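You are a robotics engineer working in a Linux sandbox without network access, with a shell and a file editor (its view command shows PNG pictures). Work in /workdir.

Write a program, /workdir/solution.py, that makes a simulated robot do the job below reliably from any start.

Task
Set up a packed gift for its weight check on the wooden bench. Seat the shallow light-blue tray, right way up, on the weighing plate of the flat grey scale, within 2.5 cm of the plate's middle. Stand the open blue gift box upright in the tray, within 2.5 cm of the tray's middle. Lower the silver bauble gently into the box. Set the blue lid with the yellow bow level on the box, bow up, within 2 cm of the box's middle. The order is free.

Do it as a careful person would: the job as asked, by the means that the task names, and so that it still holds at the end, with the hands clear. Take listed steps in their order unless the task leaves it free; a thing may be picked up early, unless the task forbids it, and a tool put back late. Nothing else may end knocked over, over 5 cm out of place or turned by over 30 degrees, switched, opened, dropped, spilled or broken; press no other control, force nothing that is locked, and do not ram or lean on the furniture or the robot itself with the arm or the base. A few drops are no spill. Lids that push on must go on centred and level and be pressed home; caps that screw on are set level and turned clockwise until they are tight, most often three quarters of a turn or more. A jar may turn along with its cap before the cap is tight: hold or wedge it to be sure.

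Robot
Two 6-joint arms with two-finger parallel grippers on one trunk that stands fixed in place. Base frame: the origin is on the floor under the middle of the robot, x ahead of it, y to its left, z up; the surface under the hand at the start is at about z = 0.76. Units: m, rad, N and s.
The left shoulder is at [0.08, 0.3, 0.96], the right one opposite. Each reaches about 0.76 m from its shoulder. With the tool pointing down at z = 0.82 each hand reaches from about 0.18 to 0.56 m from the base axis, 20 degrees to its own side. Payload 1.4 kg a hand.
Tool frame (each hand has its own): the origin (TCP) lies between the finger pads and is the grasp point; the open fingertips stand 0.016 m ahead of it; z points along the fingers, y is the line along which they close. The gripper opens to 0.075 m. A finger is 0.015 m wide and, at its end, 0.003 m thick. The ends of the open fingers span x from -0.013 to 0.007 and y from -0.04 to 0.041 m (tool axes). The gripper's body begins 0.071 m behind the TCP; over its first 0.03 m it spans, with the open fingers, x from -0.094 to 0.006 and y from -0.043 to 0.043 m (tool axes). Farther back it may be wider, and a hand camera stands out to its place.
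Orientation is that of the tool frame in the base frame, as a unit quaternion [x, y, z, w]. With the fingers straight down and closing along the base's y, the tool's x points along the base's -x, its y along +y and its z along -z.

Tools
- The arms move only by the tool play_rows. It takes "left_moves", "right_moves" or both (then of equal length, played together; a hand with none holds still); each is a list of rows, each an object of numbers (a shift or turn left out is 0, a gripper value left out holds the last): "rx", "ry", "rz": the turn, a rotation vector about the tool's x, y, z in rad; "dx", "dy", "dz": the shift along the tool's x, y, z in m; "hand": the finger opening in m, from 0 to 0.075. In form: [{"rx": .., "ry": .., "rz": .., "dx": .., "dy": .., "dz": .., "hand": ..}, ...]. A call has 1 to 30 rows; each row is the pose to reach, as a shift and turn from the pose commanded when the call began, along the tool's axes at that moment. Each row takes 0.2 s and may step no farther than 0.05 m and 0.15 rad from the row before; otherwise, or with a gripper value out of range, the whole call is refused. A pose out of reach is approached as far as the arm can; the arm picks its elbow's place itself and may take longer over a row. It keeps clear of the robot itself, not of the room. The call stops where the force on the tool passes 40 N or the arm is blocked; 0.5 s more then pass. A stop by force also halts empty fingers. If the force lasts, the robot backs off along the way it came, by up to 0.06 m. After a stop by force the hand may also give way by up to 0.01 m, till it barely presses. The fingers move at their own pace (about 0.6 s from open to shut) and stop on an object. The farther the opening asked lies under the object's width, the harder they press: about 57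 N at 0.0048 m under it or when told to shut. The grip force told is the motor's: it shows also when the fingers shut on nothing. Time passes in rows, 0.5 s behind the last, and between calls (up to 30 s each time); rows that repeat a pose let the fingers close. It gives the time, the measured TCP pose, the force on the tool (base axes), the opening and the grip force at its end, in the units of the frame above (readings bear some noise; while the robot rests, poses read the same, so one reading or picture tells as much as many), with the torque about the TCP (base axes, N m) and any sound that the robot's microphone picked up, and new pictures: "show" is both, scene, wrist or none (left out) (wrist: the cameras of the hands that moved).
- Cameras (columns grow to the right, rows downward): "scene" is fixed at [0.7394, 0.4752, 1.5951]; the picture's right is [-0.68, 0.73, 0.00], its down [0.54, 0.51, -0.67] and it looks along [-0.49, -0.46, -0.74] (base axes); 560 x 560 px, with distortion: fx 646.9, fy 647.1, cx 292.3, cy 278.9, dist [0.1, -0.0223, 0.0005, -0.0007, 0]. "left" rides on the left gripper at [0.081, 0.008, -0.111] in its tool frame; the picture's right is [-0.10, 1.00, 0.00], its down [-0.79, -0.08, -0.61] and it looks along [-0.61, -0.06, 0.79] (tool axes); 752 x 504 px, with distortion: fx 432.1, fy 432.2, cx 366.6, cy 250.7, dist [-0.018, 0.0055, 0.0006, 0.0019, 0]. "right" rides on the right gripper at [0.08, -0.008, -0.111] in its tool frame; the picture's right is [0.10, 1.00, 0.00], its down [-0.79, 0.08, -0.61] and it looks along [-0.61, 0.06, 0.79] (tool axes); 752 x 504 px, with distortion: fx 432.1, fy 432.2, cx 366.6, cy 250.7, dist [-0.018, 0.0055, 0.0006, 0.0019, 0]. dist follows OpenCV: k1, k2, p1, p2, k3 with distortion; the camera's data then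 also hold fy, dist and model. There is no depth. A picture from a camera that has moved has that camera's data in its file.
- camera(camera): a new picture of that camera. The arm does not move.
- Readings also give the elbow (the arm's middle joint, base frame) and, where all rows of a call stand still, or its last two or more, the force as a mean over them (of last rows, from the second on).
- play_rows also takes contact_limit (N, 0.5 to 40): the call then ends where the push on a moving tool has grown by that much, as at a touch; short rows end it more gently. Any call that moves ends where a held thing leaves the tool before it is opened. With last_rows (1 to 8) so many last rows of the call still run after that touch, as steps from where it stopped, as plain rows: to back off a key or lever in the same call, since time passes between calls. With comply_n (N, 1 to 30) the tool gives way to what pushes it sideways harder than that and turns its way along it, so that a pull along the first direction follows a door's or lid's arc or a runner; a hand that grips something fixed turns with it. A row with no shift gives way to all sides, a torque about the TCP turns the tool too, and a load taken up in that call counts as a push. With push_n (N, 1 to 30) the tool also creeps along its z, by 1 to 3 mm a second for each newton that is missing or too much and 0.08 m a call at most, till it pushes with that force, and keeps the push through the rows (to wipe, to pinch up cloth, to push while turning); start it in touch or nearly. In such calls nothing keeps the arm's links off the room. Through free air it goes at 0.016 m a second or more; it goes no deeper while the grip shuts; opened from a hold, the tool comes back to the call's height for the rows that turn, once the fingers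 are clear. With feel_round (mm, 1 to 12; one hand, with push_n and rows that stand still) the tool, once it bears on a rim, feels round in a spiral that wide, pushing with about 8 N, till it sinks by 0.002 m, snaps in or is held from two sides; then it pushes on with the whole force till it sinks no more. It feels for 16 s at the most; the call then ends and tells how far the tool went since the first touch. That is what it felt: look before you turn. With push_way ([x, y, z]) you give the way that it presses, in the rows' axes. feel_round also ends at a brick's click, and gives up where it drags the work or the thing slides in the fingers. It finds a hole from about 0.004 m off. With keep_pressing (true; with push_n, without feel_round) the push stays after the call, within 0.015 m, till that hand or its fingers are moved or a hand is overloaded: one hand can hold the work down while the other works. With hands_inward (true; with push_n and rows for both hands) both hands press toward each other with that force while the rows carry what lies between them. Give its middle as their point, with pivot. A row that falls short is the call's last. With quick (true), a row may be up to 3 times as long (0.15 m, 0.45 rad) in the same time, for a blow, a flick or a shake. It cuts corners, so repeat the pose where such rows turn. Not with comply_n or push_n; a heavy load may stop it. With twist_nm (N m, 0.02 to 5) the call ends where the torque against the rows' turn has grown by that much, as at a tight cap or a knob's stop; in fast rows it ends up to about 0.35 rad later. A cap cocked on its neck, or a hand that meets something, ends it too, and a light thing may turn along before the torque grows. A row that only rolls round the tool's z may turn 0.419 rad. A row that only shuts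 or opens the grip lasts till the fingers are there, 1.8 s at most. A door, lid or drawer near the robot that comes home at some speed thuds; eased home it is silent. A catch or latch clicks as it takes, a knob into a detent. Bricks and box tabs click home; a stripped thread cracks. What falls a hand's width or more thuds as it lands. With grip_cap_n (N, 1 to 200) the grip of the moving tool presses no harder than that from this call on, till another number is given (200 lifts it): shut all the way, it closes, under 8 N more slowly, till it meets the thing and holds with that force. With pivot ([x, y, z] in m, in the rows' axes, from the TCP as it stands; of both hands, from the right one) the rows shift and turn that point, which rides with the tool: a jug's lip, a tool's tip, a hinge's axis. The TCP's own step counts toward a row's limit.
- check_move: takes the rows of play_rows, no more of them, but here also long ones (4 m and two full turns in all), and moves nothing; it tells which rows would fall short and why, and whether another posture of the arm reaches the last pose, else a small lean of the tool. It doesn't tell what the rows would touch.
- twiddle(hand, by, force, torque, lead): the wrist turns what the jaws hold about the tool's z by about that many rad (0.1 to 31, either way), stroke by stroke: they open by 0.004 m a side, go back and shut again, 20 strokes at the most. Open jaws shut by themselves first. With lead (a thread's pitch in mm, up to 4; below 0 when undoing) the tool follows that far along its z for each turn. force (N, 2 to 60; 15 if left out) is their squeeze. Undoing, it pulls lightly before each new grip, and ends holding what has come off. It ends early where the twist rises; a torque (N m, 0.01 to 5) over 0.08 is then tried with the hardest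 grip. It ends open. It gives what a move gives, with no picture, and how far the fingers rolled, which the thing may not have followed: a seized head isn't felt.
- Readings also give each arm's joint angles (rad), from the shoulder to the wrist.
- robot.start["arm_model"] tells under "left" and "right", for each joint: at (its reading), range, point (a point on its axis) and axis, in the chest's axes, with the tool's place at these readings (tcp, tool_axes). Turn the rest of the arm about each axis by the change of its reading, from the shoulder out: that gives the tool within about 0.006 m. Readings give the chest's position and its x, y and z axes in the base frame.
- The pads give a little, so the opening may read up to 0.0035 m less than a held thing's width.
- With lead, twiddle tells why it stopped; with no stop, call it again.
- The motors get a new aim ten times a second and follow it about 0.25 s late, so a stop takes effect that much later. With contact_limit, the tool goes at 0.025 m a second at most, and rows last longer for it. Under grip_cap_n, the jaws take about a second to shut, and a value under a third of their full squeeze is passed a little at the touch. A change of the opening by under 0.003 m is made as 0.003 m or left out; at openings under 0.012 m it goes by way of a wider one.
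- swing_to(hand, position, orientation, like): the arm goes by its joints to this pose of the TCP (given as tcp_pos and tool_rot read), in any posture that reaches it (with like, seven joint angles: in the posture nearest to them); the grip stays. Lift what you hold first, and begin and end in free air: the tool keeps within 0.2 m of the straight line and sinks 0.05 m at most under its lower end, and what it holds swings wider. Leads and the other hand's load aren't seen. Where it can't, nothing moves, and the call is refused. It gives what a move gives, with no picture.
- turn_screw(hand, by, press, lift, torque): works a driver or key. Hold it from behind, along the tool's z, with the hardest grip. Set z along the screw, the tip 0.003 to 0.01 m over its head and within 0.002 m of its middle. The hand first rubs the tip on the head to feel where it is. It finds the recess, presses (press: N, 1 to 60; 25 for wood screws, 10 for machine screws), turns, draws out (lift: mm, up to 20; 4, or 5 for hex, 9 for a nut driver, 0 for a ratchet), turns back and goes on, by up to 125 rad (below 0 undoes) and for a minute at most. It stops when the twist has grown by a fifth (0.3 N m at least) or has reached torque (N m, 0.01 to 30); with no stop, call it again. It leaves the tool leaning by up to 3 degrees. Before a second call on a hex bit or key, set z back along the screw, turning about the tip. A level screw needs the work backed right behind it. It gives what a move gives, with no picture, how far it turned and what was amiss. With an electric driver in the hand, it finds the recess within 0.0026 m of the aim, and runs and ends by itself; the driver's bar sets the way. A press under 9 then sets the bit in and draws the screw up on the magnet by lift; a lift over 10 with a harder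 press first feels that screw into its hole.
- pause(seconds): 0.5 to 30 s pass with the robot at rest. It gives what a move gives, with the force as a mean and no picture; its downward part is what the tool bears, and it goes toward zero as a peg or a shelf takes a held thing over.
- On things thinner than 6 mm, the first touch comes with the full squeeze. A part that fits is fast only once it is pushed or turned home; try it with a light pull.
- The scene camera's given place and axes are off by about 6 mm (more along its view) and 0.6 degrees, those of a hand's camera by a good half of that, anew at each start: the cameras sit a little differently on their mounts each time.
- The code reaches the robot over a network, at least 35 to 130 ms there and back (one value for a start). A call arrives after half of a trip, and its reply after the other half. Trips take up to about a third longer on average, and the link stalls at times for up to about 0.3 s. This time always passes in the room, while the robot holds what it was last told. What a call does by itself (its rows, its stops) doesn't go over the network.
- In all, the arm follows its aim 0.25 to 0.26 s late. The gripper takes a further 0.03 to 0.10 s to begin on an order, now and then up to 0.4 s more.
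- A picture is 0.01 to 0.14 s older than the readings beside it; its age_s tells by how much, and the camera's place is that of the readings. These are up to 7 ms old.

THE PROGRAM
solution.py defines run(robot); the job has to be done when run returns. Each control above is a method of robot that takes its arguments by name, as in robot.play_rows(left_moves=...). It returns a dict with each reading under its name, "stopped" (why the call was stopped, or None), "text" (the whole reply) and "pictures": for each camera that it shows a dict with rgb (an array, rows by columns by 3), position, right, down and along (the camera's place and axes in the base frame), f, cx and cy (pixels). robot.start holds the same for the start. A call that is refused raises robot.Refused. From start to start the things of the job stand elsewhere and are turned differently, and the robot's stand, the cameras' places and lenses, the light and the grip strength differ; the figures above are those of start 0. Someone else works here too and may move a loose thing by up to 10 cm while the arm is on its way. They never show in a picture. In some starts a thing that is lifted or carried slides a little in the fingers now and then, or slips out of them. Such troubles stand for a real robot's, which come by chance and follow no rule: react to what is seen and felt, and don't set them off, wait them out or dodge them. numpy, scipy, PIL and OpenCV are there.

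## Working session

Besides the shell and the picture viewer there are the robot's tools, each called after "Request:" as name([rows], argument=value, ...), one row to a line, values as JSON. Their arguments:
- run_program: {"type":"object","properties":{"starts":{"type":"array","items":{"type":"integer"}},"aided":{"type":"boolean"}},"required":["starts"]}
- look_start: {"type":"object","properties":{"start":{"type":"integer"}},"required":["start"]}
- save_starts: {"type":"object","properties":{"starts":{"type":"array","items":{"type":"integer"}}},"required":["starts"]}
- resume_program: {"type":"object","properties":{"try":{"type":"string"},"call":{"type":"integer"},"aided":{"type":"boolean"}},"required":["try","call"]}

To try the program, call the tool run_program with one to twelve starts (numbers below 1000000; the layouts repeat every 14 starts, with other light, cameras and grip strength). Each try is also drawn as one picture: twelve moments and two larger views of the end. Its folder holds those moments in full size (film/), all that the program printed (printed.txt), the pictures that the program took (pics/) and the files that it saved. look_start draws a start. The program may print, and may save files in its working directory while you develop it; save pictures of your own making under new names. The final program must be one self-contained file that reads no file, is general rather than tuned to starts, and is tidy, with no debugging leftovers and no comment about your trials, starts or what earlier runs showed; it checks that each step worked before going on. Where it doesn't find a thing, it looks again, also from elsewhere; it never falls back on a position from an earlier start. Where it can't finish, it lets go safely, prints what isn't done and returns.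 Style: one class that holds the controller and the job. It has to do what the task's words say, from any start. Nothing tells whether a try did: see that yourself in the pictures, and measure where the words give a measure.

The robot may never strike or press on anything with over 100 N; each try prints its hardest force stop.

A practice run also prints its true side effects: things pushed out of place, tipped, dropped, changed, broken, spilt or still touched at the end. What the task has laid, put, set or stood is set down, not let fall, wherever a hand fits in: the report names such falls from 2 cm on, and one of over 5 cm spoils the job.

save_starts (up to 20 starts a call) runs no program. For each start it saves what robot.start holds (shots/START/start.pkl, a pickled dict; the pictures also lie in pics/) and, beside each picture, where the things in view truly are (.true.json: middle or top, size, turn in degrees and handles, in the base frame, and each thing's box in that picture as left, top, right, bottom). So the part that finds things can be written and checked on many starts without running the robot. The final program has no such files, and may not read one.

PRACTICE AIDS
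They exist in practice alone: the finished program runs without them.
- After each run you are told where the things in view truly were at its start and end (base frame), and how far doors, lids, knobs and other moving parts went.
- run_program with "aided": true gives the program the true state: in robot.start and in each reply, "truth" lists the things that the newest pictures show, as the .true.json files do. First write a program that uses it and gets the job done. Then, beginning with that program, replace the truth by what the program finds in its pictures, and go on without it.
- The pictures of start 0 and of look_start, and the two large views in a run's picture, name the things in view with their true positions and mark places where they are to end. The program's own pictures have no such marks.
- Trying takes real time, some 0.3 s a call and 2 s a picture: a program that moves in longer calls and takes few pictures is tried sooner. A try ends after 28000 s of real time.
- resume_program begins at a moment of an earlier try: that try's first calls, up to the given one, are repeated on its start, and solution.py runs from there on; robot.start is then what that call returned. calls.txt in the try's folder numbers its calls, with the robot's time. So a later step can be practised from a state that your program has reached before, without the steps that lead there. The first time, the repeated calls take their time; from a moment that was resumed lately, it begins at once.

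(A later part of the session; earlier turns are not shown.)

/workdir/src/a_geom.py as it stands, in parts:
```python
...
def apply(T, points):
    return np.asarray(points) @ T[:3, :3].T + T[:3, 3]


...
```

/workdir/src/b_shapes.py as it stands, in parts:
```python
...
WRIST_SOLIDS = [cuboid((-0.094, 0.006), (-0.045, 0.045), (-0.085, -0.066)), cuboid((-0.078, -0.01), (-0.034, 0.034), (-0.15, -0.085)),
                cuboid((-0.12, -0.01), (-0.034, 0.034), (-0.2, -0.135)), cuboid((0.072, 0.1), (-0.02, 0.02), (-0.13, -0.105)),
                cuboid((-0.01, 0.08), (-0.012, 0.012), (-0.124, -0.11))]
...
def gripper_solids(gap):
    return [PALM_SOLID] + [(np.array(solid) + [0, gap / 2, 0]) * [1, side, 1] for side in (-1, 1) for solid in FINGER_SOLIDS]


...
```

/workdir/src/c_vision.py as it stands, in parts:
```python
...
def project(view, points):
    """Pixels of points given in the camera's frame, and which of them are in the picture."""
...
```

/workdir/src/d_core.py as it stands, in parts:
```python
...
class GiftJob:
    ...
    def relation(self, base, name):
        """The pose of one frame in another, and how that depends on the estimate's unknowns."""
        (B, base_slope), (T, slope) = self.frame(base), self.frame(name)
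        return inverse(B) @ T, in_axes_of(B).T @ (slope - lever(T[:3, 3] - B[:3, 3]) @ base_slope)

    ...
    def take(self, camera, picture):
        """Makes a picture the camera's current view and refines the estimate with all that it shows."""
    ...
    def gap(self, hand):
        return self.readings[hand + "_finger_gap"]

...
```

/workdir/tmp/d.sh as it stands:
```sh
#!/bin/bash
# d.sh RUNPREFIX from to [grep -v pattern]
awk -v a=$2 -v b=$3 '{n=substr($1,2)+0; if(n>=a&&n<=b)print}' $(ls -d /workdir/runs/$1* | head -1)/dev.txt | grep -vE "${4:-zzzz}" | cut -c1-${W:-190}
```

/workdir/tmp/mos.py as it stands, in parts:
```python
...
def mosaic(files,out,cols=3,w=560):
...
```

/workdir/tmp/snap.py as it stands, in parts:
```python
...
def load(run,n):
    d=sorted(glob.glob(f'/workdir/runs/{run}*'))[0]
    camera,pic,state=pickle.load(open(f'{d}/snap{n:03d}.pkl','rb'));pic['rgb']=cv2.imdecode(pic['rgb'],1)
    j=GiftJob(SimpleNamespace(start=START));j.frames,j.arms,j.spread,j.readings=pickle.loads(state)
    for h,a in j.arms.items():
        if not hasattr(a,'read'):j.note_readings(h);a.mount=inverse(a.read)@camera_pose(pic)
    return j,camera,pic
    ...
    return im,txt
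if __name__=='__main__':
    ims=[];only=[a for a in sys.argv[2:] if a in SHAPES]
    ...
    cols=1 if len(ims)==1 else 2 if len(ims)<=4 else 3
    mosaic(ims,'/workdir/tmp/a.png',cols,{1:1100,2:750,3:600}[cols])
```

Request:
run_program(starts=[0,1,17,20,21,19], aided=true)

```text
start 0: the program ran to its end; ended at 506 s after 226 calls; force stops 0; side effects: none; picture: runs/023_start0/film.png
truly, at the start (base frame, m): weighing tray middle [0.324, 0.339, 0.766], turned -90.0 degrees; parcel scale pan top [0.558, 0.03, 0.778], turned -90.0 degrees; gift box middle [0.377, -0.181, 0.808], turned -80.0 degrees; weighing tray floor top [0.324, 0.339, 0.762], turned -90.0 degrees; round bauble middle [0.589, 0.16, 0.797], turned 177.0 degrees; gift box top [0.377, -0.181, 0.764], turned -80.0 degrees; box lid middle [0.291, 0.076, 0.786], turned -81.0 degrees; stock card middle [0.525, -0.4, 0.76], turned -87.0 degrees; tall glitter penguin middle [0.582, 0.401, 0.942], turned -98.0 degrees; ink pad middle [0.65, -0.33, 0.768], turned -90.0 degrees; parcel scale tare button middle [0.454, -0.025, 0.779], slid to -0.0 (shut 0.0, open 0.002); parcel scale middle [0.54, 0.03, 0.769], turned -90.0 degrees
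truly, at the end (base frame, m): weighing tray middle [0.549, 0.01, 0.784], turned -94.0 degrees; gift box middle [0.551, 0.007, 0.828], turned -94.0 degrees; box lid middle [0.551, 0.008, 0.877], turned -4.0 degrees; tall glitter penguin middle [0.582, 0.401, 0.942], turned -98.0 degrees; stock card middle [0.525, -0.4, 0.76], turned -87.0 degrees; parcel scale tare button middle [0.454, -0.025, 0.779], slid to -0.0 (shut 0.0, open 0.002); parcel scale middle [0.54, 0.03, 0.769], turned -90.0 degrees; top right bench drawer middle [0.47, 0.17, 0.629], slid to 0.0 (shut 0.0, open 0.42); ink pad middle [0.65, -0.33, 0.768], turned -90.0 degrees
truly, parts that move: parcel scale tare button slides from 0 (shut) to 2 (open) mm: -0 at the start, -0 to -0 on the way, -0 at the end; top right bench drawer slides from 0 (shut) to 420 (open) mm: 0 at the start, 0 to 0 on the way, 0 at the end; middle right bench drawer slides from 0 (shut) to 420 (open) mm: 0 at the start, 0 to 0 on the way, 0 at the end; printer switch turns from 9 (shut) to -9 (open) degrees: 9 at the start, 9 to 9 on the way, 9 at the end; printer lid turns from 0 (shut) to 100 (open) degrees: -0 at the start, -0 to -0 on the way, -0 at the end; turntable switch turns from 9 (shut) to -9 (open) degrees: 9 at the start, 9 to 9 on the way, 9 at the end; print key slides from 0 (shut) to 2 (open) mm: -0 at the start, -0 to -0 on the way, -0 at the end
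The gift is packed and stands on the scale.

start 1: the program ran to its end; ended at 465 s after 202 calls; force stops 0; side effects: none; picture: runs/023_start1/film.png
truly, at the start (base frame, m): weighing tray middle [0.428, 0.383, 0.766], turned -90.0 degrees; parcel scale pan top [0.608, 0.03, 0.778], turned -90.0 degrees; gift box middle [0.388, -0.212, 0.808], turned -9.0 degrees; weighing tray floor top [0.428, 0.383, 0.762], turned -90.0 degrees; round bauble middle [0.612, 0.198, 0.797], turned -94.0 degrees; gift box top [0.388, -0.212, 0.764], turned -9.0 degrees; box lid middle [0.358, 0.083, 0.786], turned -130.0 degrees; stock card middle [0.575, -0.4, 0.76], turned -87.0 degrees; tall glitter penguin middle [0.632, 0.401, 0.942], turned -98.0 degrees; ink pad middle [0.7, -0.33, 0.768], turned -90.0 degrees; parcel scale tare button middle [0.504, -0.025, 0.779], slid to -0.0 (shut 0.0, open 0.002); parcel scale middle [0.59, 0.03, 0.769], turned -90.0 degrees
truly, at the end (base frame, m): weighing tray middle [0.617, 0.036, 0.784], turned -91.0 degrees; gift box middle [0.618, 0.037, 0.828], turned -2.0 degrees; box lid middle [0.618, 0.036, 0.877], turned 178.0 degrees; tall glitter penguin middle [0.632, 0.401, 0.942], turned -98.0 degrees; stock card middle [0.575, -0.4, 0.76], turned -87.0 degrees; top right bench drawer middle [0.52, 0.17, 0.629], slid to 0.0 (shut 0.0, open 0.42); parcel scale middle [0.59, 0.03, 0.769], turned -90.0 degrees
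truly, parts that move: parcel scale tare button slides from 0 (shut) to 2 (open) mm: -0 at the start, -0 to -0 on the way, -0 at the end; top right bench drawer slides from 0 (shut) to 420 (open) mm: 0 at the start, 0 to 0 on the way, 0 at the end; middle right bench drawer slides from 0 (shut) to 420 (open) mm: 0 at the start, 0 to 0 on the way, 0 at the end; printer switch turns from 9 (shut) to -9 (open) degrees: 9 at the start, 9 to 9 on the way, 9 at the end; print key slides from 0 (shut) to 2 (open) mm: -0 at the start, -0 to -0 on the way, -0 at the end; left cupboard door turns from 0 (shut) to 100 (open) degrees: 0 at the start, 0 to 0 on the way, 0 at the end; turntable switch turns from 9 (shut) to -9 (open) degrees: 9 at the start, 9 to 9 on the way, 9 at the end; printer lid turns from 0 (shut) to 100 (open) degrees: -0 at the start, -0 to -0 on the way, -0 at the end
The gift is packed and stands on the scale.

start 17: the program ran to its end; ended at 424 s after 187 calls; force stops 0; side effects: none; picture: runs/023_start17/film.png
truly, at the start (base frame, m): weighing tray middle [0.329, 0.24, 0.766], turned -90.0 degrees; parcel scale pan top [0.608, -0.02, 0.778], turned -90.0 degrees; gift box middle [0.453, -0.264, 0.808], turned 80.0 degrees; weighing tray floor top [0.329, 0.24, 0.762], turned -90.0 degrees; round bauble middle [0.63, 0.174, 0.797], turned 3.0 degrees; gift box top [0.453, -0.264, 0.764], turned 80.0 degrees; box lid middle [0.38, -0.012, 0.786], turned -82.0 degrees; tall glitter penguin middle [0.632, 0.351, 0.942], turned -98.0 degrees; stock card middle [0.575, -0.45, 0.76], turned -87.0 degrees; parcel scale tare button middle [0.504, -0.075, 0.779], slid to -0.0 (shut 0.0, open 0.002); ink pad middle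 [0.7, -0.38, 0.768], turned -90.0 degrees; parcel scale middle [0.59, -0.02, 0.769], turned -90.0 degrees
truly, at the end (base frame, m): weighing tray middle [0.602, -0.022, 0.784], turned -90.0 degrees; gift box middle [0.603, -0.017, 0.828], turned 89.0 degrees; box lid middle [0.604, -0.017, 0.877], turned 179.0 degrees; parcel scale tare button middle [0.504, -0.075, 0.779], slid to -0.0 (shut 0.0, open 0.002); tall glitter penguin middle [0.632, 0.351, 0.942], turned -98.0 degrees; stock card middle [0.575, -0.45, 0.76], turned -87.0 degrees
truly, parts that move: parcel scale tare button slides from 0 (shut) to 2 (open) mm: -0 at the start, -0 to -0 on the way, -0 at the end; top right bench drawer slides from 0 (shut) to 420 (open) mm: 0 at the start, 0 to 0 on the way, 0 at the end; middle right bench drawer slides from 0 (shut) to 420 (open) mm: 0 at the start, 0 to 0 on the way, 0 at the end; printer switch turns from 9 (shut) to -9 (open) degrees: 9 at the start, 9 to 9 on the way, 9 at the end; print key slides from 0 (shut) to 2 (open) mm: -0 at the start, -0 to -0 on the way, -0 at the end; turntable switch turns from 9 (shut) to -9 (open) degrees: 9 at the start, 9 to 9 on the way, 9 at the end; printer lid turns from 0 (shut) to 100 (open) degrees: -0 at the start, -0 to -0 on the way, -0 at the end
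The gift is packed and stands on the scale.

start 20: the program ran to its end; ended at 574 s after 258 calls; force stops 0; side effects: none; picture: runs/023_start20/film.png
truly, at the start (base frame, m): weighing tray middle [0.348, 0.265, 0.766], turned -90.0 degrees; parcel scale pan top [0.608, 0.03, 0.778], turned -90.0 degrees; gift box middle [0.443, -0.262, 0.808], turned -68.0 degrees; weighing tray floor top [0.348, 0.265, 0.762], turned -90.0 degrees; round bauble middle [0.527, 0.162, 0.797], turned -180.0 degrees; gift box top [0.443, -0.262, 0.764], turned -68.0 degrees; box lid middle [0.367, -0.065, 0.786], turned -168.0 degrees; stock card middle [0.575, -0.4, 0.76], turned -87.0 degrees; tall glitter penguin middle [0.632, 0.401, 0.942], turned -98.0 degrees; ink pad middle [0.7, -0.33, 0.768], turned -90.0 degrees; parcel scale tare button middle [0.504, -0.025, 0.779], slid to -0.0 (shut 0.0, open 0.002); parcel scale middle [0.59, 0.03, 0.769], turned -90.0 degrees
truly, at the end (base frame, m): weighing tray middle [0.624, 0.018, 0.784], turned -94.0 degrees; gift box middle [0.625, 0.024, 0.828], turned -96.0 degrees; box lid middle [0.625, 0.023, 0.877], turned 174.0 degrees; tall glitter penguin middle [0.632, 0.401, 0.942], turned -98.0 degrees; parcel scale tare button middle [0.504, -0.025, 0.779], slid to -0.0 (shut 0.0, open 0.002); stock card middle [0.575, -0.4, 0.76], turned -87.0 degrees; top right bench drawer middle [0.52, 0.17, 0.629], slid to 0.0 (shut 0.0, open 0.42); parcel scale middle [0.59, 0.03, 0.769], turned -90.0 degrees
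truly, parts that move: parcel scale tare button slides from 0 (shut) to 2 (open) mm: -0 at the start, -0 to -0 on the way, -0 at the end; top right bench drawer slides from 0 (shut) to 420 (open) mm: 0 at the start, 0 to 0 on the way, 0 at the end; middle right bench drawer slides from 0 (shut) to 420 (open) mm: 0 at the start, 0 to 0 on the way, 0 at the end; printer switch turns from 9 (shut) to -9 (open) degrees: 9 at the start, 9 to 9 on the way, 9 at the end; print key slides from 0 (shut) to 2 (open) mm: -0 at the start, -0 to -0 on the way, -0 at the end; turntable switch turns from 9 (shut) to -9 (open) degrees: 9 at the start, 9 to 9 on the way, 9 at the end; printer lid turns from 0 (shut) to 100 (open) degrees: -0 at the start, -0 to -0 on the way, -0 at the end
The gift is packed and stands on the scale.

start 21: the program ran to its end; ended at 423 s after 188 calls; force stops 0; side effects: none; picture: runs/023_start21/film.png
truly, at the start (base frame, m): weighing tray middle [0.363, 0.233, 0.766], turned -90.0 degrees; parcel scale pan top [0.608, 0.03, 0.778], turned -90.0 degrees; gift box middle [0.537, -0.223, 0.808], turned -7.0 degrees; weighing tray floor top [0.363, 0.233, 0.762], turned -90.0 degrees; round bauble middle [0.696, 0.167, 0.797], turned 9.0 degrees; gift box top [0.537, -0.223, 0.764], turned -7.0 degrees; box lid middle [0.351, 0.03, 0.786], turned -21.0 degrees; stock card middle [0.575, -0.4, 0.76], turned -87.0 degrees; tall glitter penguin middle [0.632, 0.401, 0.942], turned -98.0 degrees; ink pad middle [0.7, -0.33, 0.768], turned -90.0 degrees; parcel scale tare button middle [0.504, -0.025, 0.779], slid to -0.0 (shut 0.0, open 0.002); parcel scale middle [0.59, 0.03, 0.769], turned -90.0 degrees; small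 glitter penguin middle [0.391, 0.68, 0.886], turned -90.0 degrees
truly, at the end (base frame, m): weighing tray middle [0.607, 0.025, 0.784], turned -90.0 degrees; gift box middle [0.609, 0.022, 0.828], turned 0.0 degrees; box lid middle [0.61, 0.022, 0.877], turned 0.0 degrees; parcel scale tare button middle [0.504, -0.025, 0.779], slid to -0.0 (shut 0.0, open 0.002); tall glitter penguin middle [0.632, 0.401, 0.942], turned -98.0 degrees; stock card middle [0.575, -0.4, 0.76], turned -87.0 degrees; small glitter penguin middle [0.391, 0.68, 0.886], turned -90.0 degrees; top right bench drawer middle [0.52, 0.17, 0.629], slid to 0.0 (shut 0.0, open 0.42)
truly, parts that move: parcel scale tare button slides from 0 (shut) to 2 (open) mm: -0 at the start, -0 to -0 on the way, -0 at the end; top right bench drawer slides from 0 (shut) to 420 (open) mm: 0 at the start, 0 to 0 on the way, 0 at the end; middle right bench drawer slides from 0 (shut) to 420 (open) mm: 0 at the start, 0 to 0 on the way, 0 at the end; printer switch turns from 9 (shut) to -9 (open) degrees: 9 at the start, 9 to 9 on the way, 9 at the end; print key slides from 0 (shut) to 2 (open) mm: -0 at the start, -0 to -0 on the way, -0 at the end; turntable switch turns from 9 (shut) to -9 (open) degrees: 9 at the start, 9 to 9 on the way, 9 at the end; turntable plate turns from 0 (shut) to 360 (open) degrees: -0 at the start, -0 to -0 on the way, -0 at the end; printer lid turns from 0 (shut) to 100 (open) degrees: -0 at the start, -0 to -0 on the way, -0 at the end
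The gift is packed and stands on the scale.

start 19: the program ran to its end; ended at 474 s after 203 calls; force stops 0; side effects: none; picture: runs/023_start19/film.png
truly, at the start (base frame, m): weighing tray middle [0.377, 0.213, 0.766], turned -90.0 degrees; parcel scale pan top [0.658, 0.03, 0.778], turned -90.0 degrees; gift box middle [0.511, -0.213, 0.808], turned 80.0 degrees; weighing tray floor top [0.377, 0.213, 0.762], turned -90.0 degrees; round bauble middle [0.661, 0.183, 0.797], turned 105.0 degrees; gift box top [0.511, -0.213, 0.764], turned 80.0 degrees; box lid middle [0.418, 0.032, 0.786], turned 173.0 degrees; stock card middle [0.625, -0.4, 0.76], turned -87.0 degrees; tall glitter penguin middle [0.682, 0.401, 0.942], turned -98.0 degrees; parcel scale tare button middle [0.554, -0.025, 0.779], slid to -0.0 (shut 0.0, open 0.002); ink pad middle [0.75, -0.33, 0.768], turned -90.0 degrees; small glitter penguin middle [0.441, 0.68, 0.886], turned -90.0 degrees; parcel scale middle [0.64, 0.03, 0.769], turned -90.0 degrees
truly, at the end (base frame, m): weighing tray middle [0.661, 0.023, 0.784], turned -89.0 degrees; gift box middle [0.663, 0.019, 0.828], turned 90.0 degrees; box lid middle [0.662, 0.019, 0.877], turned -180.0 degrees; parcel scale tare button middle [0.554, -0.025, 0.779], slid to -0.0 (shut 0.0, open 0.002); stock card middle [0.625, -0.4, 0.76], turned -87.0 degrees; tall glitter penguin middle [0.682, 0.401, 0.942], turned -98.0 degrees
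truly, parts that move: parcel scale tare button slides from 0 (shut) to 2 (open) mm: -0 at the start, -0 to -0 on the way, -0 at the end; top right bench drawer slides from 0 (shut) to 420 (open) mm: 0 at the start, 0 to 0 on the way, 0 at the end; middle right bench drawer slides from 0 (shut) to 420 (open) mm: 0 at the start, 0 to 0 on the way, 0 at the end; printer switch turns from 9 (shut) to -9 (open) degrees: 9 at the start, 9 to 9 on the way, 9 at the end; print key slides from 0 (shut) to 2 (open) mm: -0 at the start, -0 to -0 on the way, -0 at the end; turntable switch turns from 9 (shut) to -9 (open) degrees: 9 at the start, 9 to 9 on the way, 9 at the end; printer lid turns from 0 (shut) to 100 (open) degrees: -0 at the start, -0 to -0 on the way, -0 at the end; price checker switch turns from 9 (shut) to -9 (open) degrees: 9 at the start, 9 to 9 on the way, 9 at the end
The gift is packed and stands on the scale.
```

```bash
cd /workdir; cat > tmp/tr.py <<'EOF'
import pickle,sys,glob,numpy as np,re
# trace of true tray/box places over calls
for run in sys.argv[1:]:
  for d in sorted(glob.glob('/workdir/runs/'+run)):
    L=pickle.load(open(d+'/log.pkl','rb'));ev={}
    for l in open(d+'/dev.txt'):
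        m=re.match(r'#(\d+) (PLAN \w+|FIT_IN \w+ \w+|fingers \w+ 0\.0[1-9]|SAY .{25})',l)
        if m:ev.setdefault(int(m[1]),[]).append(m[2].replace('fingers','open').replace(' 0.0',' '))
    out=[];last={};pan=None
    for i,(n,k,o) in enumerate(L,1):
        for t in o.get('truth') or ():
            if t['name']=='parcel scale':pan=np.array(t['centre'][:2])+[0.018,0]
            if t['name'] in('weighing tray','gift box') and 'centre' in t and pan is not None:
                p=(np.array(t['centre'][:2])-pan)*1000;c=t['name'][0]
                if np.abs(p).max()<40 and t['foot_top_z'][0]<0.7815 and (c not in last or np.abs(p-last[c]).max()>1.5):last[c]=p;out.append('#%d %s(%.0f,%.0f,%.0f°)'%(i,'T' if c=='w' else 'B',*p,(t['yaw']+45)%90-45))
        out+=['[%d %s]'%(i,e) for e in ev.get(i,())]
    print(d[-12:],*out,'\n')
EOF
python3 tmp/tr.py '023_*'
```

```text
s/023_start0 [5 PLAN tray] #39 T(-10,2,0°) #46 T(-5,1,0°) [47 open left 1] [55 PLAN box] #83 B(-7,1,0°) #90 T(-8,1,0°) #91 T(-11,1,0°) #92 B(-9,2,0°) [94 FIT_IN box True] #95 B(-12,1,0°) [96 open right 2] [105 PLAN bauble] #114 T(-13,-13,-3°) #114 B(-14,-12,-3°) #115 T(-14,-17,-4°) #115 B(-15,-16,-4°) #146 T(-12,-18,-4°) #146 B(-13,-17,-4°) #147 B(-11,-19,-4°) #148 T(-11,-20,-4°) [148 open left 6] [178 PLAN lid] #211 B(-9,-21,-4°) [214 FIT_IN lid True] #216 T(-9,-20,-4°) #216 B(-7,-23,-4°) [217 open left 3] [226 SAY The gift is packed and st] 

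s/023_start1 [6 PLAN tray] #27 T(-7,2,0°) #32 T(-5,-1,0°) [33 open left 1] [41 PLAN box] #74 T(-7,-1,0°) #74 B(-9,0,0°) [77 FIT_IN box True] #78 B(-7,0,0°) [79 open right 2] [88 PLAN bauble] #125 T(-4,-3,0°) #125 B(-4,-2,0°) [126 open left 6] [155 PLAN lid] #187 T(1,0,0°) #187 B(2,2,-1°) #188 T(3,2,-1°) #188 B(5,4,-1°) [190 FIT_IN lid True] #191 T(9,6,-1°) #191 B(10,7,-1°) [193 open right 3] [202 SAY The gift is packed and st] 

/023_start17 [6 PLAN tray] #30 T(-4,-2,0°) [32 open left 1] [40 PLAN box] #72 T(-7,-2,0°) [75 FIT_IN box True] #76 B(-9,-1,0°) [77 open right 2] [87 PLAN bauble] [126 open left 6] [141 PLAN lid] #172 B(-7,1,-1°) [175 FIT_IN lid True] #176 B(-5,3,-1°) [178 open right 3] [187 SAY The gift is packed and st] 

/023_start19 [5 PLAN tray] #33 T(-4,-3,0°) #34 T(-2,-4,0°) [36 open left 1] [44 PLAN box] #74 T(-4,-4,0°) #75 T(-7,-4,0°) [78 FIT_IN box True] #79 T(-5,-3,0°) #79 B(-6,-5,0°) [80 open right 2] [90 PLAN bauble] [127 open left 2] [156 PLAN lid] #189 T(0,-6,1°) #189 B(0,-8,0°) #190 T(2,-7,1°) #190 B(2,-10,0°) [192 FIT_IN lid True] #193 B(5,-11,0°) [194 open left 3] [203 SAY The gift is packed and st] 

/023_start20 [6 PLAN tray] #32 T(-2,0,0°) #33 T(2,-1,0°) [35 open left 1] [43 PLAN box] #77 T(-4,-1,0°) #77 B(-11,-2,0°) #78 T(-6,-1,0°) #78 B(-7,2,0°) #79 B(-4,1,0°) [81 FIT_IN box True] #84 T(-4,0,0°) #85 B(-2,2,0°) [85 open right 2] [94 PLAN bauble] [142 open left 6] [156 PLAN lid] #188 T(-2,1,0°) #188 B(0,2,0°) #189 T(3,-2,0°) #189 B(6,-2,0°) #190 T(6,-5,0°) #190 B(8,-4,0°) [192 FIT_IN lid True] #193 T(16,-12,0°) #193 B(19,-12,0°) #194 T(20,-14,0°) #194 B(22,-15,0°) #195 T(17,-12,0°) #195 B(15,-7,0°) [196 open left 3] [205 PLAN lid] #223 T(15,-12,-3°) #224 B(13,-7,-5°) #227 T(13,-13,-4°) #244 B(16,-6,-5°) #245 T(16,-12,-4°) [247 FIT_IN lid True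] [249 open right 3] [258 SAY The gift is packed and st] 

/023_start21 [5 PLAN tray] #26 T(-8,1,0°) #31 T(-5,-1,0°) [32 open left 1] [40 PLAN box] #78 T(-9,-1,-1°) #79 B(-9,-3,-1°) [81 FIT_IN box True] [83 open right 2] [92 PLAN bauble] [128 open left 6] [143 PLAN lid] #171 B(-7,-3,-1°) #172 T(-6,-2,0°) #172 B(-3,-5,0°) #173 T(-4,-3,0°) [175 FIT_IN lid True] #176 B(0,-7,0°) #177 T(-2,-5,0°) [179 open left 3] [188 SAY The gift is packed and st] 
```

```bash
cd /workdir; W=175 tmp/d.sh 023_start20 176 205 "look scene|truth (scale|bauble)" | cut -c1-175
```

```text
#176 glide right 237 to [ 449. -139. 1040.] top 1040 err [-1.2  0.3 -0.1 -0.3  0.2 -0.4] F [-4.5, 0.3, -3.8] gap 0.075
#178 look right pic 87  lid:61/0/0.97/0.84/s2 tray:44/0/1.00/0.91/s3 box:95/0/0.93/0.94/s2 scale:61/0/1.00/0.63/s4 bauble:22/0/1.00/0.50/s1
#178    truth box [0.606, 0.032, 0.828] [0.78, 0.877] -90.0 0 est [599.1  32.  780. ] yaw 89.7 lean 0.1
#178    truth lid [0.59, 0.043, 0.933] [0.89, 0.975] -179.0 10 est [587.2  39.6 907.1] yaw 0.1 lean 10.0
#178    in hand [-0.2 -1.7  0.1 -0.1 -0.3  5.9]
#178    rel lid [ 7.6 12.1 56.6] yaw 0.4 lean 10.1 doubt 0.5
#179 settle 1 calls miss 0.7 [ 0.3 -1.2  0.5 -0.6  0.4  0.1]
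#181 look right pic 89  lid:60/0/0.94/0.85/s1 tray:35/0/1.00/0.91/s2 box:99/0/0.96/0.89/s0 scale:61/0/1.00/0.69/s3 bauble:22/0/1.00/0.52/s1
#181    truth lid [0.594, 0.043, 0.935] [0.892, 0.979] -180.0 11 est [591.4  40.2 909.8] yaw -0.0 lean 10.6
#181    in hand [ 0.  -1.8  0.4 -0.1 -0.3  6. ]
#182 glide left 24 to [574.  44. 933.] top 956 err [ 0.9  0.1  3.2 -0.5 -0.5  0.2] F [-1.5, -0.1, 0.9] gap 0.0173
#185 settle 4 calls miss 0.9 [-0.1 -0.  -1.   1.1 -0.2  0. ]
#187 look right pic 91  lid:57/0/0.98/0.82/s1 (tray:11/0/1.00/0.91) box:80/0/1.00/0.94/s1 scale:61/0/1.00/0.68/s4
#187    truth lid [0.594, 0.044, 0.914] [0.869, 0.958] -179.0 11 est [591.4  39.9 887.9] yaw 0.3 lean 11.3
#187    in hand [ 0.4 -1.9  0.4 -0.2 -0.5  6.1]
#188 glide left 14 to [583.  35. 933.] top 934 err [ 0.5  3.3 -3.1  0.5  0.6  0.1] F [-5.5, 3.6, -2.4] gap 0.0173
#190 glide left 28 to [592.  26. 913.] top 930 err [ 5.9 -0.1  9.7 -1.  -1.6  0.5] F [-3.3, 2.6, 1.3] gap 0.0172
#192 look right pic 93  lid:52/0/0.95/0.91/s1 tray:23/0/1.00/0.91/s3 box:58/0/1.00/0.98/s1 scale:41/0/1.00/0.63/s3
#192    truth lid [0.617, 0.029, 0.901] [0.873, 0.929] 180.0 1 est [610.9  28.8 874.9] yaw -0.5 lean 1.2
#192    in hand [-1.1 -3.8 -0.2  0.1 -1.9  6.8]
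#192 FIT_IN lid True
#193 glide left 27 to [597.  22. 896.] top 923 err [11.1 -3.3 23.9 -2.4 -3.5  0.3] F [5.6, -2.7, 5.2] gap 0.017
#194 glide left 29 to [597.  22. 894.] top 920 err [14.7 -5.4 23.1 -3.  -4.5  0.6] F [-2.9, 2.8, 3.5] gap 0.0173
#195 glide left 31 to [597.  22. 892.] top 917 err [ 7.6 -1.8  9.3 -0.8 -2.   0. ] F [-3.1, 2.3, 1.0] gap 0.0172
#196 fingers left 0.036199999999999996 {} -> 0.0362 0.0 
#197 glide left 34 to [602.  21. 932.] top 932 err [ 3.2 -0.2 -0.4 -0.1 -0.1  0.1] F [-12.2, 7.9, -2.8] gap 0.0362
#199 look right pic 95  lid:58/1/0.93/0.89/s2 (tray:16/3/0.70/0.78) (box:38/1/0.93/0.96) scale:40/0/0.98/0.60/s6
#199 SURVEY
#200 glide right 239 to [ 270. -270.  980.] top 1041 err [ 0.9  0.5  1.7  0.7 -0.3  0.3] F [-0.8, 0.8, 0.1] gap 0.075
#202 glide left 426 to [270. 270. 980.] top 980 err [-0.4  0.3 -2.3 -0.1 -0.1  0. ] F [-2.7, -1.3, -2.6] gap 0.075
#204 look left pic 97  (lid:12/0/0.90/0.94) (box:7/0/0.54/0.94) scale:27/0/1.00/0.85/s1
#205 look right pic 98  lid:25/1/0.98/0.84/s3 (tray:13/0/0.68/0.91) scale:28/0/0.97/0.69/s0
#205    truth tray [0.625, 0.018, 0.784] [0.778, 0.79] -90.0 0 est [607.   25.2 778. ] yaw 89.9 lean 0.1
#205    truth box [0.623, 0.023, 0.828] [0.78, 0.877] -90.0 0 est [609.7  25.9 779.7] yaw 89.6 lean 0.0
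#205    truth lid [0.623, 0.023, 0.877] [0.851, 0.903] 180.0 0 est [616.4  23.4 850.6] yaw -0.6 lean 0.1
#205 placed {'tray', 'box', 'bauble'} tray [ 4.6  6.  -0.5] 0.1 box [ 0.7 -2.7 -0.4] 0.1 bauble [ -0.2 -10.9  -0.5] 0.1
#205 PLAN lid right tilt 57>57 hd -1>-0 at [-13.   0.] seat [ 1. -1.  0.] c1.00
```

```bash
cd /workdir; W=175 tmp/d.sh 023_start0 105 122 "look scene|truth" | cut -c1-175; python3 tmp/snap.py 023_start0 112 113 119 120 -n
```

```text
#105 look right pic 49  lid:79/0/1.00/0.97/s1 tray:31/0/0.91/0.88/s4 box:40/0/1.00/0.96/s6 scale:60/0/1.00/0.85/s2
#105 placed {'tray', 'box'} tray [ -0.1 -10.7   0.1] 0.2 box [ 0.3  0.7 -0.3] 0.1
#105 PLAN bauble left tilt 21>25 hd -40>0 at [-7. -0.] seat [0. 0. 0.] c6.64
#107 glide left 333 to [569. 176. 875.] top 979 err [ 0.9  0.9  7.4 -0.2 -0.5  0.1] F [-7.6, 0.2, -1.7] gap 0.075
#109 look left pic 51  tray:47/0/1.00/0.90/s1 box:72/0/1.00/0.98/s2 scale:35/0/0.97/0.70/s8 bauble:76/2/0.72/0.61/s3
#110 glide left 47 to [581. 168. 838.] top 883 err [-0.2  0.   3.1 -0.3 -0.6 -0.3] F [0.2, 1.1, 2.2] gap 0.075
#111 settle 2 calls miss 0.2 [-0.   0.   0.1  0.4  0.5  0. ]
#113 look left pic 53  tray:43/0/1.00/0.88/s2 box:37/0/0.97/0.89/s1 scale:39/0/1.00/0.66/s11 bauble:102/2/0.85/0.52/s2
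#114 glide left 42 to [581. 168. 796.] top 838 err [ 2.9 -0.9  4.9 -0.3 -1.1  0.4] F [0.4, -0.3, 2.5] gap 0.075
#116 settle 3 calls miss 0.8 [-0.5 -0.5  0.5  0.3  0.5 -0.3]
#118 look left pic 55  tray:25/0/0.83/0.85/s9 scale:26/0/0.96/0.40/s3 bauble:101/3/0.84/0.59/s2
#119 fingers left 0.0 {'grip_cap_n': 7} -> 0.0589 11.3 
#120 fingers left 0.0 {'grip_cap_n': 12} -> 0.0589 10.5 
#121 glide left 20 to [579. 170. 813.] top 813 err [ -4.3   1.3 -10.6   0.4   1.5  -0.1] F [-1.4, 0.9, -1.4] gap 0.0589
112 scene  lid:22/0/1.00/0.26/0.96 box:36/0/0.77/0.15/0.85 scale:20/0/0.95/0.18/0.80 (bauble:12/0/0.67/0.10/0.13)
113 left  tray:43/0/1.00/0.07/0.88 box:37/0/0.97/0.12/0.89 scale:39/0/1.00/0.03/0.66 bauble:102/2/0.85/0.56/0.52Traceback (most recent call last):
  File "/workdir/tmp/snap.py", line 30, in <module>
    j,camera,pic=load(sys.argv[1],n);j.take(camera,pic);im,txt=draw(j,camera,only,'-n' not in sys.argv);print(n,camera,txt)
                 ~~~~^^^^^^^^^^^^^^^
  File "/workdir/tmp/snap.py", line 4, in load
    camera,pic,state=pickle.load(open(f'{d}/snap{n:03d}.pkl','rb'));pic['rgb']=cv2.imdecode(pic['rgb'],1)
                                 ~~~~^^^^^^^^^^^^^^^^^^^^^^^^^^^^^
FileNotFoundError: [Errno 2] No such file or directory: '/workdir/runs/023_start0/snap119.pkl'
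```

```bash
cd /workdir; cat > tmp/t26.py <<'EOF'
exec(open('/workdir/tmp/snap.py').read().split("if __name__")[0])
ims=[]
for spec in sys.argv[1:]:
    run,n,h=spec.split(':');j,c,p=load(run,int(n));j.take(c,p);v=j.views[c]
    T=j.relation(v.camera,h)[0];P=apply(T,[-0.02,0,-0.055]);ctr=project(v,P)[0]
    r=0.13/np.linalg.norm(P)*v.focal[0];sc=375/r;sg=1 if c=='scene' else -1
    M=np.array([[sg*sc,0,375-sg*ctr[0]*sc],[0,sg*sc,375-sg*ctr[1]*sc]])
    im=cv2.warpAffine((255*(v.rgb[:,:,::-1]/255.)**0.55).astype(np.uint8),M,(750,750),flags=cv2.INTER_CUBIC)
    for k,S in enumerate(gripper_solids(j.gap(h))+WRIST_SOLIDS):
        q=project(v,apply(T,S))[0]@M[:,:2].T+M[:,2]
        cv2.polylines(im,[cv2.convexHull(q.astype(np.int32))],True,(0,255,0) if 0<k<5 else (0,0,255),1,cv2.LINE_AA)
    cv2.putText(im,spec,(5,25),0,0.7,(0,0,255),2);ims.append(im)
mosaic(ims,'/workdir/tmp/a.png',2,750)
EOF
python3 tmp/t26.py 023_start0:117:left 023_start0:112:left
```

```text
(no output)
```

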